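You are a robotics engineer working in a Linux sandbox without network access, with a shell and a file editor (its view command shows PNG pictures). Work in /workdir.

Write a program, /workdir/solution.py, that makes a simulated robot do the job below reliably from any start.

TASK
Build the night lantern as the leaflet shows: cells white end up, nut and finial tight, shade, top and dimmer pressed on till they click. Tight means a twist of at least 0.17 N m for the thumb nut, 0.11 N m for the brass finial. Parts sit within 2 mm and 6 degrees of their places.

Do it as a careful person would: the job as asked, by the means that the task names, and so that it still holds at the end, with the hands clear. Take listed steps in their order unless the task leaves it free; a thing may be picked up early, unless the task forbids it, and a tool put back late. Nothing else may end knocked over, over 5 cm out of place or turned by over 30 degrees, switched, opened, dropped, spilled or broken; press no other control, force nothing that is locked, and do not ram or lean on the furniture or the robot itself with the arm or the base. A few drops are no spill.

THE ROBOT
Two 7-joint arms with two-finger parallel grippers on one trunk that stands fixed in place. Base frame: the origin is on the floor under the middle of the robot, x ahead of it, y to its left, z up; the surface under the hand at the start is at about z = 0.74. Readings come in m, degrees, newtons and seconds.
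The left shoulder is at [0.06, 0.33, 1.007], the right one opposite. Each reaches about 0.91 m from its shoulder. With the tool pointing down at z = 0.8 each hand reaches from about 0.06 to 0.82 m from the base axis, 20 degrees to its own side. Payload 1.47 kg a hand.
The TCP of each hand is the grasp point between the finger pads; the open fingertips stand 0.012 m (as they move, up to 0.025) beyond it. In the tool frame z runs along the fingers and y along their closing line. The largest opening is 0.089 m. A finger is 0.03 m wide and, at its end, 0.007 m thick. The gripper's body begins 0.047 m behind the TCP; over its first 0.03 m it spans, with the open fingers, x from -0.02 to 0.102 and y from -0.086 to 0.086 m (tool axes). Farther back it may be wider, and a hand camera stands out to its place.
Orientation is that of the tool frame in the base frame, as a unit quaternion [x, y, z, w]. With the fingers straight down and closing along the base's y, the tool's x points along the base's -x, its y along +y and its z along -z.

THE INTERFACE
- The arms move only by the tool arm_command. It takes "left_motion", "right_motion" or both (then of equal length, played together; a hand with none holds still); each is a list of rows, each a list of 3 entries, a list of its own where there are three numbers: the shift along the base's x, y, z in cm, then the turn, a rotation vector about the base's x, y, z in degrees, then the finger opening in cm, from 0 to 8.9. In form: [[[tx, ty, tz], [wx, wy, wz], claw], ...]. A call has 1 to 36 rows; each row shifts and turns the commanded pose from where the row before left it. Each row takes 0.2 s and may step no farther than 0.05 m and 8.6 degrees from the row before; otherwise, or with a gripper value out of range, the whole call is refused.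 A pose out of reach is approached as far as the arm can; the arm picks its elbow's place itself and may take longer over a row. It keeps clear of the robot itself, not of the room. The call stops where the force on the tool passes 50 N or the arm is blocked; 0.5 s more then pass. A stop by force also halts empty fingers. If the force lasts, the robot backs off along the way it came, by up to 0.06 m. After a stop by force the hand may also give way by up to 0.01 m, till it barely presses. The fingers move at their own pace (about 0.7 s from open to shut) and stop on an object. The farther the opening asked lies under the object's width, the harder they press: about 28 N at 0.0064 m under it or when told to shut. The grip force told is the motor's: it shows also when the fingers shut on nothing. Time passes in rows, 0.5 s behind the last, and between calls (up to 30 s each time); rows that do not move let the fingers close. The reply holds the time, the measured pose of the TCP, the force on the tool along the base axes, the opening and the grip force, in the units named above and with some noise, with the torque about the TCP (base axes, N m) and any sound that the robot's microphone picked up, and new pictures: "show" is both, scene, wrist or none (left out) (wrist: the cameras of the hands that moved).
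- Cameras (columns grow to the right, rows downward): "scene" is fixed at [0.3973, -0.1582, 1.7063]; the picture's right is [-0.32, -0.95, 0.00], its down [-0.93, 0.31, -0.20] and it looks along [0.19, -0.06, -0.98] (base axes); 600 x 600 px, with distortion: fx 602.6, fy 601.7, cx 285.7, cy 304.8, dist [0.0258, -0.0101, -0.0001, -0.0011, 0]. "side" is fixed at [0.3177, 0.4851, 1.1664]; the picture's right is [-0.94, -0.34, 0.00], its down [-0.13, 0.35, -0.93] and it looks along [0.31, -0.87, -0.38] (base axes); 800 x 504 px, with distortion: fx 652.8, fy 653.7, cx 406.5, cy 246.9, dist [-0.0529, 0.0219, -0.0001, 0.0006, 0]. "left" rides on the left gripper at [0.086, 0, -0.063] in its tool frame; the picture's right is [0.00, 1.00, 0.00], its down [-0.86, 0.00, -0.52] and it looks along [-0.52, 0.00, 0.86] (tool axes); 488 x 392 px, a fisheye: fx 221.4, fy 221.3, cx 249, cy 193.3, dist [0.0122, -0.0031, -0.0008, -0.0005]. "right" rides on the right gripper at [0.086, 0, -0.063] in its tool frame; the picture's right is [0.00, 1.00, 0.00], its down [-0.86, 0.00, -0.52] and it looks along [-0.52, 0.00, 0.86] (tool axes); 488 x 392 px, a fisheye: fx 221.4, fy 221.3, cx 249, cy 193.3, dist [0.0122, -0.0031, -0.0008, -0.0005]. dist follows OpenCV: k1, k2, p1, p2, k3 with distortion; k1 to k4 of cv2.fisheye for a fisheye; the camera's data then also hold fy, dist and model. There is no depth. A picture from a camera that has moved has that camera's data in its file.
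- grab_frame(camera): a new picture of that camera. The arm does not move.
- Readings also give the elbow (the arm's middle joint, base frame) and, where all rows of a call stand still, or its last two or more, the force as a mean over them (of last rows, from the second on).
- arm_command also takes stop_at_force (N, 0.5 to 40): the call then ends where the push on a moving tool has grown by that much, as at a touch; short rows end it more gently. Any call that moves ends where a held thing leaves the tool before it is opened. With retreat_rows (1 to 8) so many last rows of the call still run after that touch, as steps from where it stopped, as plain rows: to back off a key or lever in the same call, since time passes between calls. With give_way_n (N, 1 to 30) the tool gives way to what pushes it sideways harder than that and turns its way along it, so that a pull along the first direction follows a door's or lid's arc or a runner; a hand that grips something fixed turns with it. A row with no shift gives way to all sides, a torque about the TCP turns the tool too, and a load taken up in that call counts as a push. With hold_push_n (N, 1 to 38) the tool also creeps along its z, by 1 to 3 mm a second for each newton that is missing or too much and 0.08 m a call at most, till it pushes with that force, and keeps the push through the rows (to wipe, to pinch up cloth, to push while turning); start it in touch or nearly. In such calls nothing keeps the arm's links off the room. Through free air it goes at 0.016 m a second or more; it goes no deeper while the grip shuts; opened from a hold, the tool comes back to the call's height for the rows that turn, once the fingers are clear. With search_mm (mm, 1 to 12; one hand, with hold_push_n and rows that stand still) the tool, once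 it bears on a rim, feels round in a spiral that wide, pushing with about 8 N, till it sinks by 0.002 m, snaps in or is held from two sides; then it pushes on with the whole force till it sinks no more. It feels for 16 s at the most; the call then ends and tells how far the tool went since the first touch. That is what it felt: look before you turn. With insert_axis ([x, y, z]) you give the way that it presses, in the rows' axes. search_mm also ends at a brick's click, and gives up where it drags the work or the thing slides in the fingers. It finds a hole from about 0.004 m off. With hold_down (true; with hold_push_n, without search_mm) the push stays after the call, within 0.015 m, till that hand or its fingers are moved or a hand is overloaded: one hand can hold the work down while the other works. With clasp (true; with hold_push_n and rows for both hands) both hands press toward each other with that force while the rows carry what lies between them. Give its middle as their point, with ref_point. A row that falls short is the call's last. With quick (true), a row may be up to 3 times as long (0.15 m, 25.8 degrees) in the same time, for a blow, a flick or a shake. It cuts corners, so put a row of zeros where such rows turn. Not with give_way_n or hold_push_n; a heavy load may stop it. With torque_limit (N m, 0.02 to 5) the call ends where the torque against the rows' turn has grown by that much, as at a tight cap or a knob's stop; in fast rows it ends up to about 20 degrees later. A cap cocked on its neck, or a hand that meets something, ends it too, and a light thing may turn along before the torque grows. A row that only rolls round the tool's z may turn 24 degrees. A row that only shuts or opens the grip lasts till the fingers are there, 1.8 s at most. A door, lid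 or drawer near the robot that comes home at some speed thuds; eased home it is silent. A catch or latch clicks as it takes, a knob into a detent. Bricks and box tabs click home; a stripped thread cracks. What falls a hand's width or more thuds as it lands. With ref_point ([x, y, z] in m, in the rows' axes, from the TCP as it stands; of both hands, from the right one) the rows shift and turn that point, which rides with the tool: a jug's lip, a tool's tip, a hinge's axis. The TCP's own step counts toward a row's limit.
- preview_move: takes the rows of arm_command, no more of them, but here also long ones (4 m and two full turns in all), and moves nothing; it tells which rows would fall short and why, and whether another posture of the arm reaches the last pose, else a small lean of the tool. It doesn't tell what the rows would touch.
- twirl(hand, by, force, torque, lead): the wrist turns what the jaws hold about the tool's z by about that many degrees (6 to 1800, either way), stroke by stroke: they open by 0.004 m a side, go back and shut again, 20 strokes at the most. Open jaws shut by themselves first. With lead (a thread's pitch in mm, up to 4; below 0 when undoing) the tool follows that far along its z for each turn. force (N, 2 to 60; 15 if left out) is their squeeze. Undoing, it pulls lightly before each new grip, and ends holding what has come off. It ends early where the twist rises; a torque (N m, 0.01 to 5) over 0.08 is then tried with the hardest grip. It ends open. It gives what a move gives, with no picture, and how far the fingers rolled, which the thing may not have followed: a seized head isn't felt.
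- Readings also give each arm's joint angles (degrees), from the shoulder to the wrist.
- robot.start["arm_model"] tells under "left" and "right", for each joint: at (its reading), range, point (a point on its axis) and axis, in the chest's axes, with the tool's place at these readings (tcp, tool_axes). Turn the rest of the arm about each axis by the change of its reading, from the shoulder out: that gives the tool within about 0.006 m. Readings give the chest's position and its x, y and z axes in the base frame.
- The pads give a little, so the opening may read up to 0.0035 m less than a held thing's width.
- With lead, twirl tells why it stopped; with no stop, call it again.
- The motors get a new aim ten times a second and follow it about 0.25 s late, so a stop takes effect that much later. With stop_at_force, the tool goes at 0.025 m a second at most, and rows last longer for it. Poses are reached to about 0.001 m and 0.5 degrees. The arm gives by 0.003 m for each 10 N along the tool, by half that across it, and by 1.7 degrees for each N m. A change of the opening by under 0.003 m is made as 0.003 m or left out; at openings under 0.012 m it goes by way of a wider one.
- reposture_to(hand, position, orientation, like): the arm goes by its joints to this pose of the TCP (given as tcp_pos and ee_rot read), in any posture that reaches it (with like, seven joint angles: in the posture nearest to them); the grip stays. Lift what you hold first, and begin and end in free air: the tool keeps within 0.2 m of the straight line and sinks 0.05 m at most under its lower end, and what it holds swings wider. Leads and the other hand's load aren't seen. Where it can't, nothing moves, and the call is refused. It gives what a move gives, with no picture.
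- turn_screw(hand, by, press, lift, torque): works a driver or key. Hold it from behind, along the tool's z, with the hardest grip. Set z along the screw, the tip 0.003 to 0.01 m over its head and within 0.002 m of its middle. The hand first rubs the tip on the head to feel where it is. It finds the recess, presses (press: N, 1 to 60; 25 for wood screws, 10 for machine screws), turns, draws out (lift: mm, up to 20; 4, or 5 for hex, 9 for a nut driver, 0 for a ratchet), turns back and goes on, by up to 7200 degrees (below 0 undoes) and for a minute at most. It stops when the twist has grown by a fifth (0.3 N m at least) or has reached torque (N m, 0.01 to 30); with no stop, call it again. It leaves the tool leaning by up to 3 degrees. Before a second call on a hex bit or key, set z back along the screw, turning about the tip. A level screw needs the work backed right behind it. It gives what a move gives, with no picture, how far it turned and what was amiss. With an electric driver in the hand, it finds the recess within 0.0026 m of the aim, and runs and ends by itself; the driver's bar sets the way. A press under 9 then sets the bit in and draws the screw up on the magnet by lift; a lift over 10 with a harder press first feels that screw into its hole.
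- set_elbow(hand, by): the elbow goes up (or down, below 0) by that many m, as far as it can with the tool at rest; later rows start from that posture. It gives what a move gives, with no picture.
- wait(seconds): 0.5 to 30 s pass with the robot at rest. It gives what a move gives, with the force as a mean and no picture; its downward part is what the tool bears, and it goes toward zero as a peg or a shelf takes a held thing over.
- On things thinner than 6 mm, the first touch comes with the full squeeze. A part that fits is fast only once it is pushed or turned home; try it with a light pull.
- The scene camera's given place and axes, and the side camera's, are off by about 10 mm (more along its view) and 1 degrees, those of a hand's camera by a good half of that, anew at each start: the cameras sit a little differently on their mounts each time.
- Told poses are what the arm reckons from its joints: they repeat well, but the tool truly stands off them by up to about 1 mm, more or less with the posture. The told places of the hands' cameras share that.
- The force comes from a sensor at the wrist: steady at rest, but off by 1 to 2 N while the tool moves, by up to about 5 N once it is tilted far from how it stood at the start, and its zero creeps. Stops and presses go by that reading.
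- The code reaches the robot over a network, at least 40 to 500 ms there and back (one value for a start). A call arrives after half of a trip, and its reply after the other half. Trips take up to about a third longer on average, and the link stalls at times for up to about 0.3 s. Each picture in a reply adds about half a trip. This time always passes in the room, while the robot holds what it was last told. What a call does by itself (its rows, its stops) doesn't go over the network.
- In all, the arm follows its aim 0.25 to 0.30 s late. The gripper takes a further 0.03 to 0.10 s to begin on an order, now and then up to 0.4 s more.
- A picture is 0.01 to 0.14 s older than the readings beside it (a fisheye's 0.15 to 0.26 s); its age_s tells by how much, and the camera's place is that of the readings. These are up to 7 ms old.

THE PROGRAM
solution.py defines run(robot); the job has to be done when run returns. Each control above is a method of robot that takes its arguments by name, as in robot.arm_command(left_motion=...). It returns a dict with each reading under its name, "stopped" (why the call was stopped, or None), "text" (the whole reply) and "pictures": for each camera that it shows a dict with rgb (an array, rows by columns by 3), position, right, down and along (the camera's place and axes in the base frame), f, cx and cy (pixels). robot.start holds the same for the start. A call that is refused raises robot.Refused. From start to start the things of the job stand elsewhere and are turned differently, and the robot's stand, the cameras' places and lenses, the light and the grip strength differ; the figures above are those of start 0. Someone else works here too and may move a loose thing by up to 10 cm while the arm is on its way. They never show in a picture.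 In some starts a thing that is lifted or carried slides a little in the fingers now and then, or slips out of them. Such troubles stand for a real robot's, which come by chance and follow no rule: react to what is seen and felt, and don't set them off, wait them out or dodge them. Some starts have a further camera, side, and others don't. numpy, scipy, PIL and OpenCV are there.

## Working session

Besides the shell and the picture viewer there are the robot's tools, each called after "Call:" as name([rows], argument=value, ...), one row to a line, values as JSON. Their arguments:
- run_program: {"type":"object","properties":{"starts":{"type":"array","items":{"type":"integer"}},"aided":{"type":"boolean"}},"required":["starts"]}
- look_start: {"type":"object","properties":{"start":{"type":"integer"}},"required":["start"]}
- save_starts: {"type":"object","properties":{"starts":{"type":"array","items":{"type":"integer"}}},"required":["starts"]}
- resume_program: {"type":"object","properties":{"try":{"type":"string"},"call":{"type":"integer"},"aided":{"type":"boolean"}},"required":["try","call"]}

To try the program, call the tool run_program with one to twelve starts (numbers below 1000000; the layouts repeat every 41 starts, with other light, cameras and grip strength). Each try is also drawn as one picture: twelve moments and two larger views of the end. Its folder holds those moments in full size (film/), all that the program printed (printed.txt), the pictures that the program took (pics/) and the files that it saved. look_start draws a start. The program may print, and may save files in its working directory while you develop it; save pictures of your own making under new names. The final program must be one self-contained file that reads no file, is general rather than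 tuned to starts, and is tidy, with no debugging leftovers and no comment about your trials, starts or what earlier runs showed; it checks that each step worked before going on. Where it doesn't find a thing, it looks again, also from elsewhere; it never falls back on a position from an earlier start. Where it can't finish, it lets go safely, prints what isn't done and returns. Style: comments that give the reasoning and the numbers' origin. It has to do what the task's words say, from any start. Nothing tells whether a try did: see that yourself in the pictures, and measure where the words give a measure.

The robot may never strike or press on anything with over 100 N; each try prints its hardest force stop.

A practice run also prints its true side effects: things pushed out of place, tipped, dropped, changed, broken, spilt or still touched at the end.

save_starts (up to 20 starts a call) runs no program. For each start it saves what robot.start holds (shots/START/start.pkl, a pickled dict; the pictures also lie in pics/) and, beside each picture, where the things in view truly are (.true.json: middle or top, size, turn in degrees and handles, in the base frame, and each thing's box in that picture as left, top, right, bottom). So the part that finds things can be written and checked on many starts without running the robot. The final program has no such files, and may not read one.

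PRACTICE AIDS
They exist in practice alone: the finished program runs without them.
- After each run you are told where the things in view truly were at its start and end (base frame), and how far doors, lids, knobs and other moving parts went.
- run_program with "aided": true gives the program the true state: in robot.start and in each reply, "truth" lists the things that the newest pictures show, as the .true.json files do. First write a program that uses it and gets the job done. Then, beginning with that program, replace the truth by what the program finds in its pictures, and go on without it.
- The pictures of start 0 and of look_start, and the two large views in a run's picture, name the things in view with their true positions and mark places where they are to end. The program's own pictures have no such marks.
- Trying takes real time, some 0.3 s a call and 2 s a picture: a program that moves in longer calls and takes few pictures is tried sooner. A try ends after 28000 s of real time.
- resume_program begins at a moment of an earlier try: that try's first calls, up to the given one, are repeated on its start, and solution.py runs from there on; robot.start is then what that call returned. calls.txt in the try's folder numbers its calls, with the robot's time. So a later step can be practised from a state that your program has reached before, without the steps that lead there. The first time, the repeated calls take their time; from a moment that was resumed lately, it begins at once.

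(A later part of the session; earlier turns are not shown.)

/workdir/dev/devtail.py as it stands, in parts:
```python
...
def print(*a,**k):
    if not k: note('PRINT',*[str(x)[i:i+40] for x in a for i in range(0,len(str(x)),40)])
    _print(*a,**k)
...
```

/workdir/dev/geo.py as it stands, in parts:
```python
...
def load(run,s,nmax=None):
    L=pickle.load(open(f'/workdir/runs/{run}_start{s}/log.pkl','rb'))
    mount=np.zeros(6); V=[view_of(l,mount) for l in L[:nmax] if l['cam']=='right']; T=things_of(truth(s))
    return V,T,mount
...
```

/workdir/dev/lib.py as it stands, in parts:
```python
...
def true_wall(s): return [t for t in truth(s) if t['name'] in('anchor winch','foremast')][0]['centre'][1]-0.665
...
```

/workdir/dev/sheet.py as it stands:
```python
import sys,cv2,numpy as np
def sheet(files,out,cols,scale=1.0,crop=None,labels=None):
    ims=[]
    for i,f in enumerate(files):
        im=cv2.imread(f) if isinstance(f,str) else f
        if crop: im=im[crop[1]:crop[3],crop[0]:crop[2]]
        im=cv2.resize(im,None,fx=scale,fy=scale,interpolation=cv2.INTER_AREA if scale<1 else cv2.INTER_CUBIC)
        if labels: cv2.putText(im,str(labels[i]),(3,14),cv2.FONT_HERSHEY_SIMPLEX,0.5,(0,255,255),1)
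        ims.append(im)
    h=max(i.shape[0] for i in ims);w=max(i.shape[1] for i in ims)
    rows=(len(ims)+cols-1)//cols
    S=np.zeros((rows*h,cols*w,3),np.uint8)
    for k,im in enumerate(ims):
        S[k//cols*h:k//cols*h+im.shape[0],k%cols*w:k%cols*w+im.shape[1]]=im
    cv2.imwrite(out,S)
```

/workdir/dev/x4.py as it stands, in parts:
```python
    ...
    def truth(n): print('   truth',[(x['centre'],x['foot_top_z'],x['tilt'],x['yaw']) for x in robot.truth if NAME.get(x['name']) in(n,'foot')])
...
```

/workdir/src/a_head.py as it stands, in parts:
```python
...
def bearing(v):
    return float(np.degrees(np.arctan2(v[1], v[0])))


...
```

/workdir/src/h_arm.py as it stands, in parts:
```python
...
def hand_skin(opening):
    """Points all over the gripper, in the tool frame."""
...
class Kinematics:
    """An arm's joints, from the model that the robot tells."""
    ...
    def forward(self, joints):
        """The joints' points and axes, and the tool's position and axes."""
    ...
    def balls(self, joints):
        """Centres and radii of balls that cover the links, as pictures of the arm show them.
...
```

```bash
cd /workdir; cat src/i_motion.py src/j_survey.py
```

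```text
class Trouble(Exception):
    """A step did not go as planned."""


class NoWay(Trouble):
    """The arm has no way to a pose; it has touched nothing."""


class Astray(Trouble):
    """A part is not where it was last seen or held."""


SWIVELS = (50, 62, 38, 74, 26, 10)  # elbow leans to try: inward keeps it off the wall
CARRY_MARGIN = 0.018  # room kept all round on the way from place to place
TALLEST = 0.055  # a loose part may have been moved unseen, so the hand travels as if one stood everywhere


class Arm:
    """One arm: its readings, its moves, and the check that they touch nothing."""

    def __init__(self, robot, hand, room):
        self.robot, self.hand, self.room = robot, hand, room
        self.model = Kinematics(robot.start, hand)
        self.mount = np.zeros(6)
        self.other = None
        self.load = None  # what the fingers hold, as a thing in the tool frame
        self.load_width = 0.0
        self.asked = OPEN
        self.read(robot.start)
        # The arm follows its aim in steps of 1 mm and half a degree. Moves are reckoned from
        # the aim, not from the reading, or these errors would add up.
        self.aim, self.aim_axes = self.position, self.axes

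    def read(self, reply):
        def value(name):
            return np.array(reply[f"{self.hand}_{name}"], float)
        self.position, self.axes = value("tcp_pos"), Rotation.from_quat(value("ee_rot")).as_matrix()
        self.joints, self.force = value("joint angles"), value("contact_force")
        self.opening = float(value("gripper_width"))

    def call(self, control, **arguments):
        reply = getattr(self.robot, control)(**arguments)
        self.read(reply)
        if self.load is not None and self.opening < self.load_width - 6 * MM:
            name, self.load = self.load.name, None
            self.aim, self.aim_axes = self.position, self.axes
            raise Astray(f"the {name} slipped out of the fingers")
        return reply

    @property
    def side(self):
        return bearing(self.axes[:, 0])

    def carried(self):
        """The load where it is in the room."""
        return Thing(self.load.name, self.position + self.axes @ self.load.position, self.axes @ self.load.rotation, self.load.shape)

    def take_as_load(self, thing):
        self.load = Thing(thing.name, (thing.position - self.position) @ self.axes, self.axes.T @ thing.rotation, thing.shape)
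        self.load_width = self.opening

    def sides(self):
        """Bearings for the camera, those that need the least turn of the wrist first."""
        return sorted(range(0, 360, 15), key=self.wrist_turn)

    def wrist_turn(self, side):
        return abs((side - 147) % 360 - (self.side - 147) % 360)  # the wrist's stop lies near 147 degrees

    # Straight moves

    def rows(self, shift=np.zeros(3), swing=np.zeros(3), step=0.04, still=0, **options):
        """Shift (m) and turn (rad) in equal rows, then stand for `still` rows."""
        count = int(np.ceil(max(np.linalg.norm(shift) / step, np.linalg.norm(swing) / 0.14)))
        rows = [[(shift * 100 / count).tolist(), np.degrees(swing / count).tolist(), self.asked * 100] for _ in range(count)]
        rows += [[[0, 0, 0], [0, 0, 0], self.asked * 100]] * max(still, 0 if rows else 1)
        for first in range(0, len(rows), 36):
            reply = self.call("arm_command", **{f"{self.hand}_motion": rows[first:first + 36]}, **options)
            if reply["stopped"]:
                break
        if not reply["stopped"] and "hold_push_n" not in options:
            self.aim, self.aim_axes = self.aim + shift, turn(swing) @ self.aim_axes
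        elif "stop_at_force" in options and not swing.any():  # the aim stays on the line
            self.aim = self.aim + unit(shift) * (unit(shift) @ (self.position - self.aim))
        else:
            self.aim, self.aim_axes = self.position, self.axes
        return reply

    def move(self, position, axes=None, **options):
        swing = np.zeros(3) if axes is None else rotvec_of(axes @ self.aim_axes.T)
        return self.rows(position - self.aim, swing * (np.linalg.norm(swing) > 1e-6), **options)

    def go(self, position, axes=None, **options):
        """A straight move through free air."""
        stopped = self.move(position, axes, **options)["stopped"]
        if stopped:
            raise Trouble(f"the {self.hand} arm was stopped: {stopped}")

    def roll(self, degrees, step=22.5, **options):
        """Turn about the tool's own z, clockwise as seen from behind; returns the reply and the turn made."""
        count, before = int(np.ceil(abs(degrees) / step)), self.axes
        row = [[0, 0, 0], (self.aim_axes[:, 2] * degrees / count).tolist(), self.asked * 100]
        reply = self.call("arm_command", **{f"{self.hand}_motion": [row] * count}, **options)
        self.aim, self.aim_axes = self.position, self.axes
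        return reply, degrees / 2 + wrap(bearing(before.T @ self.axes[:, 0]) - degrees / 2)

    def grip(self, opening):
        self.asked = float(np.clip(opening, 0, OPEN))
        return self.rows()

    def look(self):
        """A picture from the hand at rest; the still row outlasts the camera's delay."""
        return self.view_in(self.rows(show="wrist"))

    def view_in(self, reply):
        return View(reply["pictures"][self.hand], self.mount, (self.position, self.axes, self.opening))

    # Room to move

    def skin(self, opening):
        points = hand_skin(opening)
        return points if self.load is None else np.vstack([points, self.load.placed(self.load.shape.skin)])

    def lack(self, skin):
        """How much higher these points have to be for travel."""
        return CARRY_MARGIN - min(self.room.headroom(skin, CARRY_MARGIN), skin[:, 2].min() - TABLE_Z - TALLEST)

    def above(self, position, axes, opening):
        """The lowest place straight above a pose from which the hand can travel."""
        return position + UP * max(0, self.lack(self.skin(opening) @ axes.T + position) + 2 * MM)

    def spare(self, joints, opening, margin, without=()):
        """How much more than the margin the arm at these joints has to spare (m)."""
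        _, _, position, axes = self.model.forward(joints)
        skin = self.skin(opening) @ axes.T + position
        centres, radii = self.model.balls(joints)
        links = max(margin, 0.02)  # the links' forms are known less well than the hand's
        gaps = [-self.lack(skin) if margin >= CARRY_MARGIN else self.room.headroom(skin, margin, without),
                self.room.headroom(centres - UP * radii[:, None], 0.05, without) - links,
                skin[:, 1].min() - self.room.wall - margin,
                (centres[:, 1] - radii).min() - self.room.wall - links]
        others, sizes = self.other.model.balls(self.other.joints)
        others, sizes = np.vstack([others, self.other.position - self.other.axes[:, 2] * 0.06]), np.r_[sizes, 0.11]
        mine, radii = np.vstack([centres, position - axes[:, 2] * 0.06]), np.r_[radii, 0.11]
        gaps.append((np.linalg.norm(mine[:, None] - others, axis=-1) - sizes - radii[:, None]).min() - links)
        return min(gaps)

    def postures(self, position, axes, swivels=SWIVELS):
        for swivel in swivels:
            joints = self.model.solve(position, axes, swivel, self.joints)
            if joints is not None:
                yield joints

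    def posture(self, position, axes, margin=CARRY_MARGIN):
        """Joints for a pose with room to spare, or None."""
        return next((q for q in self.postures(position, axes) if self.spare(q, self.asked, margin) >= 0), None)

    def way_down(self, poses, opening, without=(), lift=0.0):
        """The first of the (position, axes) poses that the hand can sink to from above with the most room.

        Returns its number in the list, the place above it (by `lift` at least) and the joints there."""
        hand = [hand_skin(opening) @ axes.T + position for position, axes in poses]
        postures = {}
        for margin in (0.012, 0.008, 0.004):
            for i, (position, axes) in enumerate(poses):
                if self.room.headroom(hand[i], margin, without) < 0 or hand[i][:, 1].min() < self.room.wall + margin:
                    continue
                top = self.above(position + UP * lift, axes, opening)
                if i not in postures:
                    postures[i] = [(q, self.model.follow(q, position, axes, count=4)[-1]) for q in self.postures(top, axes)]
                for high, low in postures[i]:
                    if self.model.within(low) and min(self.spare(q, opening, margin, without) for q in (high, low)) >= 0:
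                        return i, top, high
        raise NoWay("the hand has no room to get down there")

    def roll_room(self, way, opening, without):
        """How far the hand can roll from here in one way (1 or -1), in degrees."""
        joints, degrees = self.joints, 0.0
        while degrees < 315:
            joints = self.model.follow(joints, self.position, self.axes @ about_z(way * (degrees + 22.5)), count=2)[-1]
            if not self.model.within(joints) or self.spare(joints, opening, 0.008, without) < 0:
                break
            degrees += 22.5
        return degrees

    def rise(self):
        """Straight up to the height for travel."""
        top = self.above(self.aim, self.aim_axes, max(self.asked, self.opening))
        if top[2] > self.aim[2]:
            self.go(top)

    def route(self, goal):
        """Postures through which the arm gets to the goal by turning its joints evenly."""
        def spare(joints):
            return self.spare(joints, max(self.asked, self.opening), CARRY_MARGIN)

        def free(a, b):
            count = 2 + int(np.abs(b - a).max() / 3)
            least = min(0, spare(a), spare(b)) - 1 * MM  # a tight end may be left the way it lies
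            return all(spare(q) >= least for q in np.linspace(a, b, count + 1)[1:-1])

        if free(self.joints, goal):
            return [goal]
        ends = [self.model.forward(q)[2:] for q in (self.joints, goal)]
        random = np.random.default_rng(0)
        from_here, to_goal = [], []
        for attempt in range(150):
            # Ways by one or two places in between, at first close to the direct one.
            position, axes = ends[attempt % 2]
            spread = min(0.2, 0.03 + 0.003 * attempt)
            position = position + random.uniform(0, 0.6) * (ends[1 - attempt % 2][0] - position)
            position = position + random.uniform([-1, -0.4 * self.model.inward, 0], [0.4, self.model.inward, 1]) * spread
            via = self.posture(position, tool_axes(bearing(axes[:, 0]) + random.uniform(-600, 600) * spread))
            if via is None:
                continue
            first, last = free(self.joints, via), free(via, goal)
            if first and last:
                return [via, goal]
            for a, b in [(via, q) for q in to_goal[-4:] if first] + [(q, via) for q in from_here[-4:] if last]:
                if free(a, b):
                    return [a, b, goal]
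            from_here += [via] * first
            to_goal += [via] * last
        raise NoWay(f"no free way for the {self.hand} arm")

    def travel(self, position, axes, joints=None):
        """Go to a pose by the joints: rows would let the elbow drift toward the wall."""
        joints = self.posture(position, axes) if joints is None else joints
        if joints is None:
            raise NoWay(f"the {self.hand} hand has no room at {position.round(3)}")
        route = self.route(joints)
        poses = [self.model.forward(q)[2:] for q in route[:-1]] + [(position, axes)]
        for q, (place, tool) in zip(route, poses):
            try:
                reply = self.call("reposture_to", hand=self.hand, position=place.tolist(),
                                  orientation=Rotation.from_matrix(tool).as_quat().tolist(), like=q.tolist())
            except self.robot.Refused as refusal:
                raise NoWay(f"the {self.hand} arm refused a move: {refusal}")
            self.aim, self.aim_axes = (self.position, self.axes) if reply["stopped"] else (place, tool)
            if reply["stopped"]:
                raise Trouble(f"the {self.hand} arm was stopped: {reply['stopped']}")


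CAMERA = np.array([0.086, 0.0, -0.063])  # the hand camera in the tool frame, as told
PLAIN_FOOT = Shape(SHAPES["foot"].solids[0])  # without pin and sockets, while its turn is unknown
SEEN = 0.15  # edge contrast of a part that is there: a good fit gives 0.25 to 0.55, bare mat about 0


class Scout:
    """Takes the right hand's camera round the table and keeps the room's map up to date."""

    def __init__(self, arm, first_views):
        self.arm, self.room = arm, arm.room
        self.first_views = first_views
        self.lantern = []  # the foot and what has been put on it
        self.room.chart(first_views, doubt=0.015)

    @property
    def foot(self):
        return self.lantern[0]

    @property
    def loose(self):
        return [t for t in self.room.things if t not in self.lantern]

    @property
    def middle(self):
        """The middle of the clear part of the mat, between the wall, the leaflet and the other kit."""
        return np.array([self.room.front + 0.355, self.room.wall + 0.34, TABLE_Z])

    @property
    def occluders(self):
        return self.room.things + ([self.arm.carried()] if self.arm.load else [])

    def view_from(self, eye, sides, lean=0.0):
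        """A picture from `eye` or, where the arm has no room there, from higher up and nearer to the middle."""
        arm = self.arm
        for retreat in np.arange(0, 0.2, 0.015):
            for side in sides:
                axes = tool_axes(side, lean)
                position = eye + retreat * (unit((self.middle - eye) * [1, 1, 0]) + UP * 0.6) - axes @ CAMERA
                top = arm.above(position, axes, max(arm.asked, arm.opening))
                joints = arm.posture(top, axes) if top[2] - position[2] < 0.05 else None
                if joints is not None:
                    try:
                        arm.travel(top, axes, joints)
                        return arm.look()
                    except NoWay:
                        continue
        raise NoWay(f"the camera cannot get near {eye.round(2)}")

    def overhead(self, point, side):
        """A picture from straight above: there an error in height does not shift what is seen."""
        return self.view_from(point + UP * 0.115, side + np.array([0, 45, -45, 90, -90, 180]))

    def tour(self, spread):
        """Pictures from all round the kit, looking inward: each spot shows in three or more."""
        middle, views = self.middle, []
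        for side in sorted((180, 225, 270, 315, 0, 45, 90, 118), key=lambda s: (s - 147) % 360, reverse=0 < self.arm.side < 147):
            way = heading(side) / np.abs(heading(side)).max() ** 0.5
            try:
                views.append(self.view_from(middle + way * [0.15, 0.21, 0] * spread + UP * 0.25, [side], lean=15))
            except NoWay:
                continue
            if not self.lantern:  # the first map grows as the hand goes
                self.room.chart(self.first_views + views, doubt=0.015)
        return views

    def survey(self, names, spread=1.0):
        """Find the lantern and the named loose parts."""
        room, views, first = self.room, self.tour(spread), not self.lantern
        search = Search(room, views)
        marks = [thing for name in ("foot", "barrel", "filter") for thing, _ in search.peaks(name, 1)]
        if not marks or marks[0].name != "foot":
            raise Astray("the foot is not to be seen")
        foot = marks[0]
        foot.shape = PLAIN_FOOT
        if first:
            for slack in (0.02, 0.008, 0):  # the camera's told place is off by up to 15 mm
                calibrate(views, marks, slack)
        snap(foot, views, slides(8 * MM))
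        refine(foot, views)
        moved = first or np.linalg.norm(foot.position - self.foot.position) > 3 * MM
        if first:
            self.lantern = [Thing("foot", foot.position)]
        self.shift_lantern(foot.position, self.foot.rotation)
        room.chart(views)
        parts = Search(room, views).parts(names, self.lantern)
        room.explain(self.lantern + parts)
        if moved:
            self.measure_foot(views, fit_camera=first)

    def shift_lantern(self, position, rotation):
        """Take the foot to be at this pose, with all that is on it."""
        was = self.foot.copy()
        for part in self.lantern:
            part.position = position + rotation @ was.local(part.position)
            part.rotation = rotation @ was.rotation.T @ part.rotation

    def measure_foot(self, views=(), fit_camera=False):
        """Find how the foot is turned. Looks from three sides also pin down the camera's mount."""
        foot = Thing("foot", self.foot.position, shape=PLAIN_FOOT)
        above = foot.position + UP * max(t.position[2] + t.shape.height - TABLE_Z - 0.04 for t in self.lantern)
        views = list(views) + [self.overhead(above, side) for side in sorted((210, 330, 90), key=self.arm.wrist_turn)]
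        snap(foot, views, slides(3 * MM), self.lantern[1:])
        # The pin, or the dimmer on it, is the one grey spot on the blue.
        spots = foot.position + np.array([about_z(a) @ PIN for a in range(360)]) * MM + UP * 0.021
        greyness = 0
        for view in views:
            colour, seen = view.sample(view.colours, view.pixels(spots)), view.shows(spots, [foot])
            red = np.where(seen, colour[:, 0] / (colour.sum(1) + 15), np.nan)
            greyness = greyness + np.nan_to_num(red - np.maximum(np.roll(red, 16), np.roll(red, -16)))
        foot = Thing("foot", foot.position, about_z(np.argmax(greyness)))
        for _ in range(3 * fit_camera):
            calibrate(views, [foot] + self.loose)
        refine(foot, views, ON_TABLE_TURNING, self.lantern[1:])
        self.shift_lantern(foot.position, foot.rotation)

    def sight(self, thing, side, point=None):
        """Measure a thing's place anew from above it; returns the picture."""
        point = thing.position + UP * thing.shape.height if point is None else point
        for other_side in (side, side + 100):  # from one side the hand's shadow may drown it
            view, trial = self.overhead(point, other_side), thing.copy()
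            others = [t for t in self.occluders if t is not thing]
            snap(trial, [view], slides(5 * MM), others)
            contrast = refine(trial, [view], ON_TABLE_TURNING if thing is self.foot else ON_TABLE, others)
            note("sight", thing.name, (trial.position - thing.position)[:2] / MM, contrast)
            if contrast > SEEN:
                if thing is self.foot:
                    self.shift_lantern(trial.position, trial.rotation)
                thing.position = trial.position
                return view
        raise Astray(f"the {thing.name} is not where it was")

    def easy(self, places):
        """Where the upright hand can work turned any way, at any height of the lantern (from the arm's model)."""
        reach = np.linalg.norm((places - self.arm.model.shoulder)[..., :2], axis=-1)
        return (reach > 0.32) & (reach < 0.645) & (places[..., 1] > self.room.wall + 0.135)

    def free_spots(self, radius, near):
        """Bare places in easy reach for a thing of this radius: the nearest ones with a finger's room round them."""
        room = self.room
        bare = cv2.distanceTransform(np.uint8(room.heights(0) == 0), cv2.DIST_L2, 5) * room.CELL - radius
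        grid = room.grid()
        usable = self.easy(grid) & (bare > 0.01) & (grid[..., 0] > room.front + radius + 0.03)
        spots, costs = grid[usable], (np.linalg.norm(grid - near, axis=-1) + 10 * np.maximum(0, 0.03 - bare))[usable]
        while len(spots):
            best = spots[np.argmin(costs)]
            yield best
            apart = np.linalg.norm(spots - best, axis=1) > 0.03
            spots, costs = spots[apart], costs[apart]

    def is_bare(self, spot, radius, side):
        """Look whether nothing has been put on a spot."""
        view = self.overhead(spot + UP * 0.04, side)
        points = spot + np.c_[disc_of(radius / (2 * MM)) * 2 * MM, np.zeros(len(disc_of(radius / (2 * MM))))]
        points = points[view.shows(points, self.occluders)]
        coloured = (view.sample(view.tints, view.pixels(points)).max(1) > 0.6).sum() if len(points) else 0
        note("bare", len(points), coloured)
        return coloured < 15  # a cell's end covers 40 of these points
```

```bash
cd /workdir; cat src/k_handle.py; cat dev/build.py dev/devtail.py dev/logger.py dev/nt.sh dev/tagsheet.py dev/showlog.py dev/lib.py; cat /tmp/ed.py
```

```text
FINGER_ROOM = 0.012  # the fingers open this much wider than the part that they go round
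RELEASE = 0.008  # and this much to let go of it
LIFT = TALLEST + CARRY_MARGIN + 2 * MM  # from the table to the height for travel


class Handler:
    """Picks parts up, watches them in the fingers and sets them down."""

    def __init__(self, arm, scout):
        self.arm, self.scout, self.room = arm, scout, arm.room

    @staticmethod
    def grasp(thing, side, lean=0.0, offset=0.0):
        """The tool's pose for a standing part whose axis is to lie `offset` along the tool's x."""
        fit, axes = FITS[thing.name], tool_axes(side, lean)
        # A leaning finger takes the part 5 mm from its low corner, which stays 2 mm off the table.
        offset = -0.010 * np.sign(lean) if lean else offset
        tips = max(fit.tips, 0.002 + 0.005 * abs(axes[2, 0]))
        return thing.position + UP * tips - axes @ [offset, 0, tip_reach(fit.width)], axes

    def plan_grasp(self, thing, leans, offset):
        sides = self.arm.sides()
        for lean in leans:
            poses = [self.grasp(thing, side, lean, offset) for side in sides]
            try:
                i, top, joints = self.arm.way_down(poses, FITS[thing.name].width + FINGER_ROOM, [thing], LIFT)
                return sides[i], lean, top, joints
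            except NoWay:
                continue
        raise NoWay(f"the hand cannot get at the {thing.name}")

    def pick(self, thing, leans=(0,), offset=0.0):
        arm, width = self.arm, FITS[thing.name].width
        side, lean, _, _ = self.plan_grasp(thing, leans, offset)
        arm.grip(width + FINGER_ROOM)
        self.scout.sight(thing, side)
        side, lean, top, joints = self.plan_grasp(thing, leans, offset)
        position, axes = self.grasp(thing, side, lean, offset)
        arm.travel(top, axes, joints)
        self.take(thing, position)
        arm.rise()

    def take(self, thing, position):
        """Sink to a position with the fingers round the thing, and close them."""
        arm = self.arm
        if arm.move(position, stop_at_force=4)["stopped"]:
            raise Astray(f"the fingers met something at the {thing.name}")
        self.close_on(thing)

    def close_on(self, thing):
        arm = self.arm
        arm.grip(0)
        note("grip", thing.name, round(arm.side), round(angle_between(arm.axes[:, 2], -UP) / 5) * 5, arm.opening / MM)
        if not -4 * MM < arm.opening - FITS[thing.name].width < 2 * MM:  # the pads give by up to 3.5 mm
            raise Astray(f"the fingers did not close on the {thing.name}")
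        # They have pushed it to their middle.
        thing.position = thing.position - arm.axes[:, 1] * ((thing.position - arm.position) @ arm.axes[:, 1])
        self.room.things = [t for t in self.room.things if t is not thing]
        arm.take_as_load(thing)

    def check_slide(self):
        """Look whether the load has slid along the fingers, and take that into its pose."""
        arm, view = self.arm, self.arm.look()
        way = np.r_[arm.axes[:, 2], 0, 0, 0][None]  # one picture cannot tell this from a slide across
        near, far = arm.carried(), arm.carried()
        snap(far, [view], np.arange(-18, 19)[:, None] * MM * way, self.room.things)
        contrasts = [refine(thing, [view], way, self.room.things) for thing in (near, far)]
        # Another edge behind it must not be taken for it, nor grain for the black dimmer.
        seen = far if contrasts[1] > max(0.2, 1.25 * contrasts[0]) else near
        slide = (seen.position - arm.carried().position) @ arm.axes[:, 2]
        note("in hand", slide / MM, contrasts)
        if abs(slide) > 1.5 * MM:  # the fit's own scatter
            arm.load.position[2] += slide

    def let_go(self):
        """Open the fingers and return the part where it was held."""
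        arm = self.arm
        thing, arm.load = arm.carried(), None
        arm.grip(arm.load_width + RELEASE)
        arm.aim, arm.aim_axes = arm.position, arm.axes
        self.room.things.append(thing)
        return thing

    def set_down(self, near):
        """Stand the load upright on a bare spot in easy reach."""
        arm, scout = self.arm, self.scout
        radius, opening = arm.load.shape.radius, arm.load_width + RELEASE
        for spot, _ in zip(scout.free_spots(radius, near), range(8)):
            try:
                (_, axes), _, _ = self.plan_set_down(spot, opening)
                if scout.is_bare(spot, radius + 0.01, bearing(axes[:, 0])):
                    self.check_slide()
                    (position, axes), top, joints = self.plan_set_down(spot, opening)
                    arm.travel(top, axes, joints)
                    break
            except NoWay:
                continue
        else:
            raise NoWay(f"no place to set the {arm.load.name} down")
        if not arm.move(position + UP * 0.004, stop_at_force=3)["stopped"]:
            arm.move(position - UP * 0.016, step=1.5 * MM, stop_at_force=3)
        thing = self.let_go()
        thing.position[2], thing.rotation = TABLE_Z, about_z(bearing(thing.rotation[:, 0]))
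        arm.rise()
        return thing

    def plan_set_down(self, spot, opening):
        arm, load = self.arm, self.arm.load
        upright = turn(unit(np.cross(arm.carried().axis, UP)) * np.radians(arm.carried().tilt)) @ arm.axes
        poses = []
        for side in arm.sides():
            axes = about_z(side - bearing(upright[:, 0])) @ upright
            position = spot + UP * MM - axes @ load.position
            lowest = (hand_skin(arm.load_width) @ axes.T + position)[:, 2].min()
            poses.append((position + UP * max(0, TABLE_Z + MM - lowest), axes))
        i, top, joints = arm.way_down(poses, opening)
        return poses[i], top, joints

    def bring_closer(self, thing):
        """Move a part that the upright hand cannot take or work on, leaning the hand as little as will do."""
        self.pick(thing, leans=(0, 15, -15, 25, -25, 35, -35, 50))
        return self.set_down(thing.position)
import sys,glob
files=sorted(glob.glob('/workdir/src/*.py'),key=lambda f:f.split('/')[-1].replace('c2','cz'))
upto=sys.argv[1]
files=[f for f in files if f.split('/')[-1][0]<=upto]
s=''.join(open(f).read() for f in files+sys.argv[2:])
open('/workdir/solution.py','w').write(s)
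compile(s,'solution.py','exec'); print(len(s.splitlines()),'lines')

np.set_printoptions(precision=2,suppress=True,linewidth=200)
_R=[None]; _tags=[]
def note(*a):
    r=_R[0]
    if r is None: return
    f=lambda x: round(float(x),2) if isinstance(x,(float,np.floating)) else [f(y) for y in x] if isinstance(x,(list,tuple)) else x[:40] if isinstance(x,str) else x
    _tags.append((' '.join(str(x) for x in a[:2] if isinstance(x,str)),len(r.log)))
    with open('notes.txt','a') as o: print(len(r.log),round(r.last['time_s']),*[f(x) for x in a],file=o)
_print=print
def print(*a,**k):
    if not k: note('PRINT',*[str(x)[i:i+40] for x in a for i in range(0,len(str(x)),40)])
    _print(*a,**k)
_run=run if 'run' in globals() else job
def run(robot):
    robot=_R[0]=Logged(robot)
    try: _run(robot)
    except Exception: traceback.print_exc(); open('notes.txt','a').write(traceback.format_exc())
    robot.save(); pickle.dump(_tags,open('tags.pkl','wb'))


import pickle, traceback, time as _time
class Logged:
    """dev only: records calls and replies"""
    def __init__(self, robot):
        self._robot, self.start, self.Refused, self.log = robot, robot.start, robot.Refused, []
        self.truth = robot.start.get('truth'); self.last = robot.start
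    def __getattr__(self, name):
        def call(**kw):
            try: r = getattr(self._robot, name)(**kw)
            except self.Refused as e:
                self.log.append((name, kw, str(e))); raise
            self.log.append((name, kw, r))
            if r.get('truth'): self.truth = r['truth']
            if 'time_s' in r: self.last = r
            return r
        return call
    def save(self):
        pickle.dump((self.start, self.log), open('log.pkl', 'wb'))
# compact notes: nt.sh run from to
awk -v a=${2:-0} -v b=${3:-99999} '$1>=a && $1<=b' /workdir/runs/$1/notes.txt | sed -e 's/  */ /g; s/\[ /[/g; s/ \]/]/g; s/the torque grew by the amount asked.*/TORQUE/' | cut -d' ' -f1,3- | paste -sd'|' | sed 's/|\([0-9]* MOUNT\)/\n\1/g'
import sys; sys.path.insert(0,'/workdir/dev')
from common import *
run=sys.argv[1]; pats=sys.argv[2].split(',')
st,log=pickle.load(open(f'/workdir/runs/{run}/log.pkl','rb')); tags=pickle.load(open(f'/workdir/runs/{run}/tags.pkl','rb'))
ims=[];lab=[]
for t,i in tags:
    if any(t.startswith(p) for p in pats):
        im=log[i-1][2]['pictures']['right']['rgb'][90:370,110:390,::-1]
        ims.append(((im/255.)**0.6*255).astype(np.uint8)); lab.append(f'{i} {t}')
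sheet(ims,'/workdir/view/a.png',int(sys.argv[3]) if len(sys.argv)>3 else 6,1.1,labels=lab)
import pickle,sys,numpy as np
from scipy.spatial.transform import Rotation as Rot
np.set_printoptions(precision=2,suppress=True,linewidth=220,sign=' ')
st,log=pickle.load(open(f'/workdir/runs/{sys.argv[1]}/log.pkl','rb'))
a,b=int(sys.argv[2]),int(sys.argv[3]); h=sys.argv[4] if len(sys.argv)>4 else 'right'
prev=st
for i,(n,kw,r) in enumerate(log,1):
    if isinstance(r,str) or 'time_s' not in r:
        if a<=i<=b: print(i,n,r if isinstance(r,str) else '')
        continue
    if a<=i<=b:
        p=np.array(r[h+'_tcp_pos'])*1e3; d=p-np.array(prev[h+'_tcp_pos'])*1e3
        dr=(Rot.from_quat(r[h+'_ee_rot'])*Rot.from_quat(prev[h+'_ee_rot']).inv()).as_rotvec(degrees=True)
        if n=='arm_command' and h+'_motion' in kw:
            m=kw[h+'_motion']; s=np.sum([x[0] for x in m],0)*10.; w=np.sum([x[1] for x in m],0)*1.
            print(i,'rows',len(m),'ask',s,w,'got',d,dr,'at',p,np.array(r[h+'_contact_force']),{k:v for k,v in kw.items() if 'motion' not in k} or '',(r['stopped'] or '')[:20])
        elif n=='reposture_to': print(i,n,'err',p-np.array(kw['position'])*1e3,'at',p,r[h+'_joint angles'])
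        else: print(i,n,kw,'got',d,dr,'at',p)
    prev=r
import sys,glob; sys.path.insert(0,'/workdir/dev')
from common import *
for _f in sorted(glob.glob('/workdir/src/*.py'),key=lambda f:f.split('/')[-1].replace('c2','cz')):
    exec(compile(open(_f).read(),_f,'exec'))
np.set_printoptions(precision=2,suppress=True,linewidth=200)
NAME={'lantern foot':'foot','green cell':'cell','battery barrel':'barrel','brass collar':'collar','light plate':'plate','amber filter':'filter','thumb nut':'nut','lantern shade':'shade','lantern top':'top','brass finial':'finial','dimmer cap':'dimmer'}
def things_of(T): return [Thing(NAME[t['name']],[*t['centre'][:2],0.74],about_z(t['yaw'])) for t in T if t['name'] in NAME]
def true_wall(s): return [t for t in truth(s) if t['name'] in('anchor winch','foremast')][0]['centre'][1]-0.665
def hand_of(r,h): return (np.array(r[h+'_tcp_pos']),Rotation.from_quat(r[h+'_ee_rot']).as_matrix(),r[h+'_gripper_width'])
def room_picture(room):
    h=room.heights(0); im=cv2.applyColorMap(np.uint8(np.clip(h/0.28,0,1)**0.5*255),cv2.COLORMAP_VIRIDIS)
    im[:,int((room.wall-room.Y[0])/room.CELL)]=(0,0,255)
    return im[::-1,::-1].copy()
class FakeRobot:
    class Refused(Exception): pass
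    def __init__(self,s): self.start=start(s)
SURVEYS=sorted(glob.glob('/workdir/runs/01[456]_start*'))
def load_views(run,limit=None,mount=None):
    st,log=pickle.load(open(run+'/log.pkl','rb')); mount=np.zeros(6) if mount is None else mount
    views=[View(r['pictures']['right'],mount,hand_of(r,'right')) for n,kw,r in log if not isinstance(r,str) and r.get('pictures') and 'right' in r['pictures']]
    return int(run.split('start')[-1]),st,views[:limit],mount
def note(*a): pass
def sub(f,a,b,n=1):
    f='/workdir/'+f; s=open(f).read(); assert a in s,(f,a); open(f,'w').write(s.replace(a,b,n))
def cut(f,a,b,new):
    f='/workdir/'+f; s=open(f).read(); i=s.index(a); j=s.index(b,i) if b else len(s); open(f,'w').write(s[:i]+new+s[j:])
```

```bash
cd /workdir; ls runs/017_start6; sh dev/nt.sh 017_start6 0 130 | cut -c1-2500; cat dev/common.py
```

```text
calls.txt
film
film.png
log.pkl
notes.txt
pics
printed.txt
solution.py
tags.pkl
25 survey 12 12 [4.37 3.97 0.72 -7.73 11.97 3.87]|30 sight foot [0.29 0.21] 0.35|34 grip foot 60 15 45.2|37 bare 2801 13|38 in hand -0.07 [0.31, 0.31]
51 MOUNT cell|54 sight cell [-0.36 -0.12] 0.44|57 grip cell -150 0 14.4|60 sight foot [-0.08 0.01] 0.34|63 in hand 0.01 [0.23, 0.23]|66 peck 0 0 [0.44 -0.29 1.01] [-1. 0.4 3.6]|70 peck 0.8 0 [0.34 0.81 0.71] [-1.1 0.6 3.8]|74 peck -0.8 0 [-0.26 -0.59 0.91] [-0.9 0.3 3.4]|78 peck 0 0.8 [0.48 -0.23 0.81] [-1.3 0.4 3.6]|82 peck 0 -0.8 [-0.46 0.11 0.91] [-1. 0.6 3.6]|86 peck 1.3 0.7 [0.04 1.31 1.01] [-1.1 0.4 3.7]|90 peck -1.3 -0.7 [-0.06 -1.19 1.01] [-1.1 0.5 3.5]|94 peck 1.3 -0.7 [-0.66 0.61 0.71] [-0.8 0.7 3.3]|98 peck -1.3 0.7 [1.14 -0.59 0.91] [-0.7 0.5 3.6]|98 PRINT cell: it does not go in|99 pull False 36.51 [0.3 0. -0.8]|104 bare 261 0|105 in hand 0.22 [0.31, 0.31]|114 sight foot [0.36 0.64]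 0.34|119 on lantern cell [-0.31 -2.32 13.03] 1.3 0.06 0.3
119 MOUNT cell|122 sight cell [-0.57 0.2] 0.46|125 grip cell -135 0 14.4|128 sight foot [-0.41 -0.7] 0.36
import numpy as np, cv2, pickle, json, glob, sys
sys.path.insert(0,'/workdir/dev')
from sheet import sheet
from scipy.spatial.transform import Rotation as Rot
def truth(s):
    T={}
    for f in glob.glob(f'/workdir/shots/{s}/pics/*.true.json'):
        for t in json.load(open(f))['things']: T[(t['name'],tuple(t['centre']))]=t
    return list(T.values())
def start(s): return pickle.load(open(f'/workdir/shots/{s}/start.pkl','rb'))
def project(p,X,pos=None,R=None):
    R=np.array([p['right'],p['down'],p['along']]).T if R is None else R
    pos=p['position'] if pos is None else pos
    c=(np.asarray(X)-pos)@R; d=p['dist']
    if p['model']=='fisheye':
        r=np.hypot(c[...,0],c[...,1])+1e-12; t=np.arctan2(r,c[...,2]); t2=t*t
        s=t*(1+t2*(d[0]+t2*(d[1]+t2*(d[2]+t2*d[3]))))/r
        x,y=c[...,0]*s,c[...,1]*s
    else:
        a,b=c[...,0]/c[...,2],c[...,1]/c[...,2]; r2=a*a+b*b; k=1+r2*(d[0]+r2*(d[1]+r2*d[4]))
        x=a*k+2*d[2]*a*b+d[3]*(r2+2*a*a); y=b*k+d[2]*(r2+2*b*b)+2*d[3]*a*b
    return np.stack([p['f']*x+p['cx'],p['fy']*y+p['cy']],-1)
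def ortho(p,z=0.74,x0=0.2,x1=1.1,y0=-0.7,y1=0.35,res=0.002):
    xs=np.arange(x1,x0,-res); ys=np.arange(y1,y0,-res)
    X=np.stack(np.broadcast_arrays(xs[:,None],ys[None,:],z),-1)
    uv=project(p,X).astype(np.float32)
    return cv2.remap(p['rgb'],uv[...,0],uv[...,1],cv2.INTER_LINEAR),xs,ys
```

```bash
cd /workdir; sh dev/nt.sh 017_start17 0 100 | cut -c1-2000; python3 dev/showlog.py 017_start17 36 62
```

```text
25 survey 12 12 [0.54 -0.64 -5.15 5.22 10.95 -2.09]
25 MOUNT cell|28 sight cell [-0.33 0.03] 0.44|31 grip cell -150 0 14.5|34 sight foot [0.37 0.21] 0.42|37 in hand 0.26 [0.24, 0.24]|39 peck 0 0 [-0.01 -0.19 -4.48] [-0.4 0.4 -0.3]|40 lowered 0.22 [-0.5 0.1 0.]|43 inspect cell -0.02 0.26 0.86
43 MOUNT cell|46 sight cell [-0.34 0.5] 0.36|49 PRINT cell: the fingers met something at the c ell|51 sight foot [-0.39 0.06] 0.43|56 on lantern cell [1. -0.3 -3.34] 2.19 0.08 0.42|72 survey 11 11 [0.54 -0.64 -5.15 5.22 10.95 -2.09]
72 MOUNT cell|75 sight cell [-0.13 0.13] 0.35|78 PRINT cell: the fingers met something at the c ell|80 sight foot [0.23 0.41] 0.43|85 on lantern cell [0.42 0.74 -1.73] 0.8 0.07 0.39
36 reposture_to err [-0.07  0.01 -0.21] at [ 448.1 -184.   905.2] [-67.4, -43.0, 77.8, 130.9, 46.1, 68.4, -21.9]
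37 rows 1 ask [ 0.  0.  0.] [ 0.  0.  0.] got [ 0.  0.  0.] [-0.11 -0.01  0.11] at [ 448.1 -184.   905.2] [-0.4  0.3 -0.5] {'show': 'wrist'} 
38 rows 2 ask [  0.13   0.02 -68.03] [ 0.  0.  0.] got [  0.3  -0.3 -67.7] [ 0.    0.   -0.11] at [ 448.4 -184.3  837.5] [-0.3  0.3 -0.4] {'stop_at_force': 3} 
39 rows 10 ask [ 0.  0. -9.] [ 0.  0.  0.] got [-0.1 -0.1 -8.6] [ 0.   -0.    0.11] at [ 448.3 -184.4  828.9] [-0.4  0.4 -0.3] {'stop_at_force': 2.5} 
40 rows 6 ask [  0.     0.   -17.52] [ 0.  0.  0.] got [  0.3   0.7 -14.3] [ 0.    0.   -0.11] at [ 448.6 -183.7  814.6] [-0.5  0.1  0. ] {'stop_at_force': 4} stopped in row 6 (ri
41 rows 1 ask [ 0.  0.  0.] [ 0.  0.  0.] got [ 0.  0.  0.] [ 0.  0.  0.] at [ 448.6 -183.7  814.6] [-0.5  0.1 -0.3]  
42 rows 2 ask [  0.     0.    57.43] [ 0.  0.  0.] got [-0.2  0.3 57.6] [-0.21 -0.24 -0.  ] at [ 448.4 -183.4  872.2] [-0.1  0.3 -0.1]  
43 rows 1 ask [ 0.  0.  0.] [ 0.  0.  0.] got [ 0.  -0.2 -0.2] [-0.01  0.11  0.  ] at [ 448.4 -183.6  872. ] [-0.3  0.3 -0.3] {'show': 'wrist'} 
44 rows 1 ask [ 0.  0.  0.] [ 0.  0.  0.] got [ 0.  0.  0.] [ 0.  0.  0.] at [ 448.4 -183.6  872. ] [-0.3  0.2 -0.2]  
45 reposture_to err [-0.02 -0.18 -0.3 ] at [ 547.6 -416.1  850.9] [-121.2, -48.9, 99.1, 116.5, 54.3, 66.5, 43.5]
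46 rows 1 ask [ 0.  0.  0.] [ 0.  0.  0.] got [-0.4  0.   0.1] [-0.16  0.    0.08] at [ 547.2 -416.1  851. ] [-0.6  0.2 -0.3] {'show': 'wrist'} 
47 reposture_to err [ 0.18  0.12 -0.03] at [ 541.4 -442.   879.9] [-122.6, -44.9, 96.6, 115.7, 49.4, 67.7, -154.6]
48 reposture_to err [ 0.3   1.3  -0.31] at [ 545.  -518.1  875.4] [-126.9, -47.4, 100.0, 116.4, 41.2, 54.2, -135.4]
49 rows 2 ask [  0.   0. -75.] [ 0.  0.  0.] got [-0.5 -0.6 -0.9] [-0.24 -0.15 -0.47] at [ 544.5 -518.7  874.5] [-2.3  4.2  1.3] {'stop_at_force': 4} stopped in row 1 (ri
50 reposture_to err [-0.25  0.43 -0.14] at [ 473.5 -244.9  839.7] [-84.2, -44.5, 90.8, 133.1, 53.7, 60.3, -154.1]
51 rows 1 ask [ 0.  0.  0.] [ 0.  0.  0.] got [ 0.5 -0.2  0.1] [ 0.05  0.1   0.  ] at [ 474.  -245.1  839.8] [-0.7  0.1 -0.3] {'show': 'wrist'} 
52 reposture_to err [ 0.19 -0.39  0.26] at [ 447.2 -195.6  877.1] [-69.8, -42.4, 81.7, 133.7, 48.0, 64.0, -161.3]
53 reposture_to err [-0.3  -0.11  0.2 ] at [ 424.9 -181.5  882.4] [-62.0, -43.3, 77.3, 136.7, 47.7, 64.6, -141.5]
54 rows 1 ask [ 0.  0.  0.] [ 0.  0.  0.] got [ 0.2  0.2  0. ] [ 0.05  0.1   0.1 ] at [ 425.1 -181.3  882.4] [-0.6  0.4 -0.4] {'show': 'wrist'} 
55 reposture_to err [ 0.45 -0.14  0.3 ] at [ 425.3 -171.7  882.5] [-62.8, -46.1, 78.3, 135.6, 50.0, 66.8, 108.3]
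56 rows 1 ask [ 0.  0.  0.] [ 0.  0.  0.] got [ 0.  0.  0.] [ 0.  0.  0.] at [ 425.3 -171.7  882.5] [-0.4  0.1 -0.3] {'show': 'wrist'} 
57 reposture_to err [ 0.44 -0.1  -0.19] at [ 516.2 -207.1  906.7] [-104.0, -48.4, 97.1, 102.9, 45.0, 90.2, 161.6]
58 rows 1 ask [ 0.  0.  0.] [ 0.  0.  0.] got [-0.2 -0.1  0. ] [ 0.01 -0.11  0.11] at [ 516.  -207.2  906.7] [-0.2  0.2 -0.5] {'show': 'wrist'} 
59 reposture_to err [-0.37  0.08  0.31] at [ 519.7 -336.3  907.2] [-106.4, -47.0, 93.7, 111.4, 35.1, 77.3, 108.8]
60 rows 1 ask [ 0.  0.  0.] [ 0.  0.  0.] got [ 0.   0.1  0. ] [-0.01 -0.01 -0.11] at [ 519.7 -336.2  907.2] [-0.7  0.3 -0.3] {'show': 'wrist'} 
61 reposture_to err [ 0.1  -0.16 -0.39] at [ 599.1 -350.4  906.5] [-114.6, -49.4, 100.3, 104.2, 36.9, 66.4, 65.9]
62 rows 1 ask [ 0.  0.  0.] [ 0.  0.  0.] got [-0.3  0.1  0.2] [ 0.09 -0.09 -0.07] at [ 598.8 -350.3  906.7] [-1.   0.7 -0.2] {'show': 'wrist'} 
```

```bash
cd /workdir; python3 - <<'E'
import sys; sys.path.insert(0,'dev')
from lib import *
st,log=pickle.load(open('runs/017_start17/log.pkl','rb'))
for i in (47,48,49,50,76,77,78,79):
    n,kw,r=log[i-1]
    print(i,n,r['right_contact_force'],r['right_moment'],r['right_tcp_pos'],r['right_joint angles'],r['right_elbow'],r['time_s'])
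    if i in(48,49): print(r['text'])
print(true_wall(17))
K=Kinematics(st,'right')
q=np.array(log[47][2]['right_joint angles'])
c,r=K.balls(q); print(np.c_[c,c[:,1]-r])
_,_,p,a=K.forward(q); sk=hand_skin(0.0264)@a.T+p; print(sk[:,1].min(), bearing(a[:,0]), a)
print([t for t in truth(17) if 'cell' in t['name']])
E
ls runs/017_start17/film; cat runs/017_start17/printed.txt | head -30
```

```text
47 reposture_to [-0.8, 0.1, -0.3] [-0.01, -0.12, 0.01] [0.5414, -0.442, 0.8799] [-122.6, -44.9, 96.6, 115.7, 49.4, 67.7, -154.6] [0.218, -0.1801, 1.21] 97.1
48 reposture_to [-0.9, 3.5, -0.5] [-0.37, -0.13, 0.0] [0.545, -0.5181, 0.8754] [-126.9, -47.4, 100.0, 116.4, 41.2, 54.2, -135.4] [0.234, -0.1838, 1.199] 98.4
time_s: 98.4
left_tcp_pos: [0.3299, 0.4202, 1.08]
left_ee_rot: [-0.707, 0.708, 0.0, 0.001]
left_contact_force: [0.0, 0.0, -0.1]
left_moment: [0.0, 0.0, 0.0]
left_gripper_width: 0.0888
left_grasp_force: 0.1
left_joint angles: [-69.3, -48.1, 31.4, 130.1, 22.9, 93.1, -135.8]
left_elbow: [0.019, 0.144, 1.236]
right_tcp_pos: [0.545, -0.5181, 0.8754]
right_ee_rot: [0.699, 0.703, -0.093, 0.094]
right_contact_force: [-0.9, 3.5, -0.5]
right_moment: [-0.37, -0.13, 0.0]
right_gripper_width: 0.0264
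right_grasp_force: 0.1
right_joint angles: [-126.9, -47.4, 100.0, 116.4, 41.2, 54.2, -135.4]
right_elbow: [0.234, -0.1838, 1.199]
chest position: [0.0003, 0.0001, 1.0071]
chest axes: [[1.0, 0.0, 0.0], [0.0, 1.0, -0.0001], [0.0, 0.0001, 1.0]]
49 arm_command [-2.3, 4.2, 1.3] [-0.47, -0.28, 0.06] [0.5445, -0.5187, 0.8745] [-126.7, -47.5, 100.0, 116.6, 41.2, 53.7, -134.9] [0.2337, -0.183, 1.198] 99.6
time_s: 99.6
left_tcp_pos: [0.3298, 0.4203, 1.08]
left_ee_rot: [-0.707, 0.708, 0.0, 0.001]
left_contact_force: [-0.2, 0.0, -0.2]
left_moment: [0.01, -0.03, 0.0]
left_gripper_width: 0.0888
left_grasp_force: 0.0
left_joint angles: [-69.3, -48.1, 31.4, 130.0, 22.9, 93.1, -135.8]
left_elbow: [0.019, 0.144, 1.236]
right_tcp_pos: [0.5445, -0.5187, 0.8745]
right_ee_rot: [0.702, 0.7, -0.094, 0.096]
right_contact_force: [-2.3, 4.2, 1.3]
right_moment: [-0.47, -0.28, 0.06]
right_gripper_width: 0.0264
right_grasp_force: 0.0
right_joint angles: [-126.7, -47.5, 100.0, 116.6, 41.2, 53.7, -134.9]
right_elbow: [0.2337, -0.183, 1.198]
right joints allow a turn about the tool's z of: [320.0, -70.0]
chest position: [0.0002, 0.0001, 1.0071]
chest axes: [[1.0, 0.0, 0.0001], [0.0, 1.0, -0.0001], [-0.0001, 0.0001, 1.0]]
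stopped in row 1 (right hand): the force on the tool changed by as much as was asked; the commanded pose now lies on the row's line, as far along as the tool got
50 reposture_to [-0.5, 0.1, -0.5] [-0.01, -0.07, 0.01] [0.4735, -0.2449, 0.8397] [-84.2, -44.5, 90.8, 133.1, 53.7, 60.3, -154.1] [0.0911, -0.12, 1.2151] 101.5
76 reposture_to [-0.7, 0.4, -0.2] [-0.05, -0.1, 0.0] [0.5417, -0.4417, 0.8804] [-122.7, -44.7, 96.7, 115.6, 49.3, 67.7, -154.2] [0.2179, -0.1811, 1.2111] 156.3
77 reposture_to [-0.3, 2.5, -0.6] [-0.25, -0.1, 0.05] [0.5454, -0.5181, 0.8753] [-127.0, -47.3, 100.1, 116.2, 40.8, 54.2, -134.8] [0.2351, -0.184, 1.1992] 157.5
78 arm_command [-1.8, 3.5, -1.0] [-0.33, -0.25, 0.02] [0.5442, -0.5188, 0.8665] [-127.4, -47.6, 101.2, 116.9, 41.4, 52.8, -135.0] [0.2361, -0.1841, 1.1968] 158.9
79 reposture_to [-1.2, 0.3, -0.3] [-0.03, -0.17, 0.0] [0.4726, -0.2455, 0.84] [-84.0, -44.5, 90.5, 133.3, 53.7, 60.3, -154.0] [0.0909, -0.12, 1.216] 160.9
-0.55
[[ 0.06 -0.33  1.01 -0.39]
 [ 0.1  -0.27  1.07 -0.33]
 [ 0.15 -0.21  1.14 -0.27]
 [ 0.19 -0.16  1.21 -0.22]
 [ 0.25 -0.16  1.17 -0.21]
 [ 0.23 -0.19  1.2  -0.24]
 [ 0.22 -0.21  1.23 -0.26]
 [ 0.21 -0.24  1.26 -0.29]
 [ 0.21 -0.24  1.26 -0.29]
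 [ 0.26 -0.24  1.24 -0.29]
 [ 0.31 -0.24  1.21 -0.29]
 [ 0.37 -0.25  1.19 -0.3 ]
 [ 0.37 -0.25  1.19 -0.3 ]
 [ 0.38 -0.26  1.18 -0.31]
 [ 0.39 -0.28  1.17 -0.33]
 [ 0.41 -0.3   1.16 -0.35]
 [ 0.41 -0.3   1.16 -0.33]
 [ 0.4  -0.33  1.16 -0.37]
 [ 0.39 -0.37  1.15 -0.4 ]
 [ 0.39 -0.4   1.15 -0.44]
 [ 0.39 -0.4   1.15 -0.44]
 [ 0.4  -0.42  1.14 -0.46]
 [ 0.41 -0.44  1.13 -0.48]
 [ 0.43 -0.46  1.12 -0.5 ]
 [ 0.44 -0.45  1.11 -0.5 ]
 [ 0.46 -0.43  1.11 -0.48]
 [ 0.48 -0.41  1.1  -0.46]
 [ 0.5  -0.4   1.1  -0.44]
 [ 0.5  -0.4   1.1  -0.44]
 [ 0.51 -0.41  1.11 -0.46]
 [ 0.53 -0.43  1.11 -0.48]
 [ 0.54 -0.45  1.12 -0.5 ]
 [ 0.54 -0.45  1.12 -0.5 ]
 [ 0.54 -0.46  1.09 -0.51]
 [ 0.54 -0.47  1.07 -0.51]
 [ 0.54 -0.47  1.04 -0.52]]
-0.5392318428283147 90.27892291256568 [[-0.    1.   -0.  ]
 [ 0.97  0.   -0.26]
 [-0.26 -0.   -0.97]]
[{'name': 'green cell', 'centre': [0.607, -0.074, 0.765], 'size': [0.014, 0.014, 0.05], 'yaw': 164.0, 'tilt': 0, 'foot_top_z': [0.74, 0.79], 'box': [232, 220, 240, 239]}, {'name': 'green cell', 'centre': [0.498, -0.062, 0.765], 'size': [0.014, 0.014, 0.05], 'yaw': -128.0, 'tilt': 0, 'foot_top_z': [0.74, 0.79], 'box': [236, 175, 245, 195]}, {'name': 'green cell', 'centre': [0.545, -0.516, 0.765], 'size': [0.014, 0.014, 0.05], 'yaw': -18.0, 'tilt': 0, 'foot_top_z': [0.74, 0.79], 'box': [59, 194, 73, 211]}]
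00_0s.png
01_24s.png
02_57s.png
03_79s.png
04_102s.png
05_132s.png
06_175s.png
07_219s.png
08_283s.png
09_332s.png
10_416s.png
11_519s.png
cell: the fingers met something at the cell
cell: the fingers met something at the cell
cell: the fingers met something at the cell
cell: the fingers met something at the cell
cell: the fingers met something at the cell
cell: the fingers met something at the cell
cell: the fingers met something at the cell
cell: the fingers met something at the cell
to do ['cell', 'cell', 'barrel', 'dimmer', 'collar', 'plate', 'nut', 'filter', 'shade', 'top', 'finial']
```

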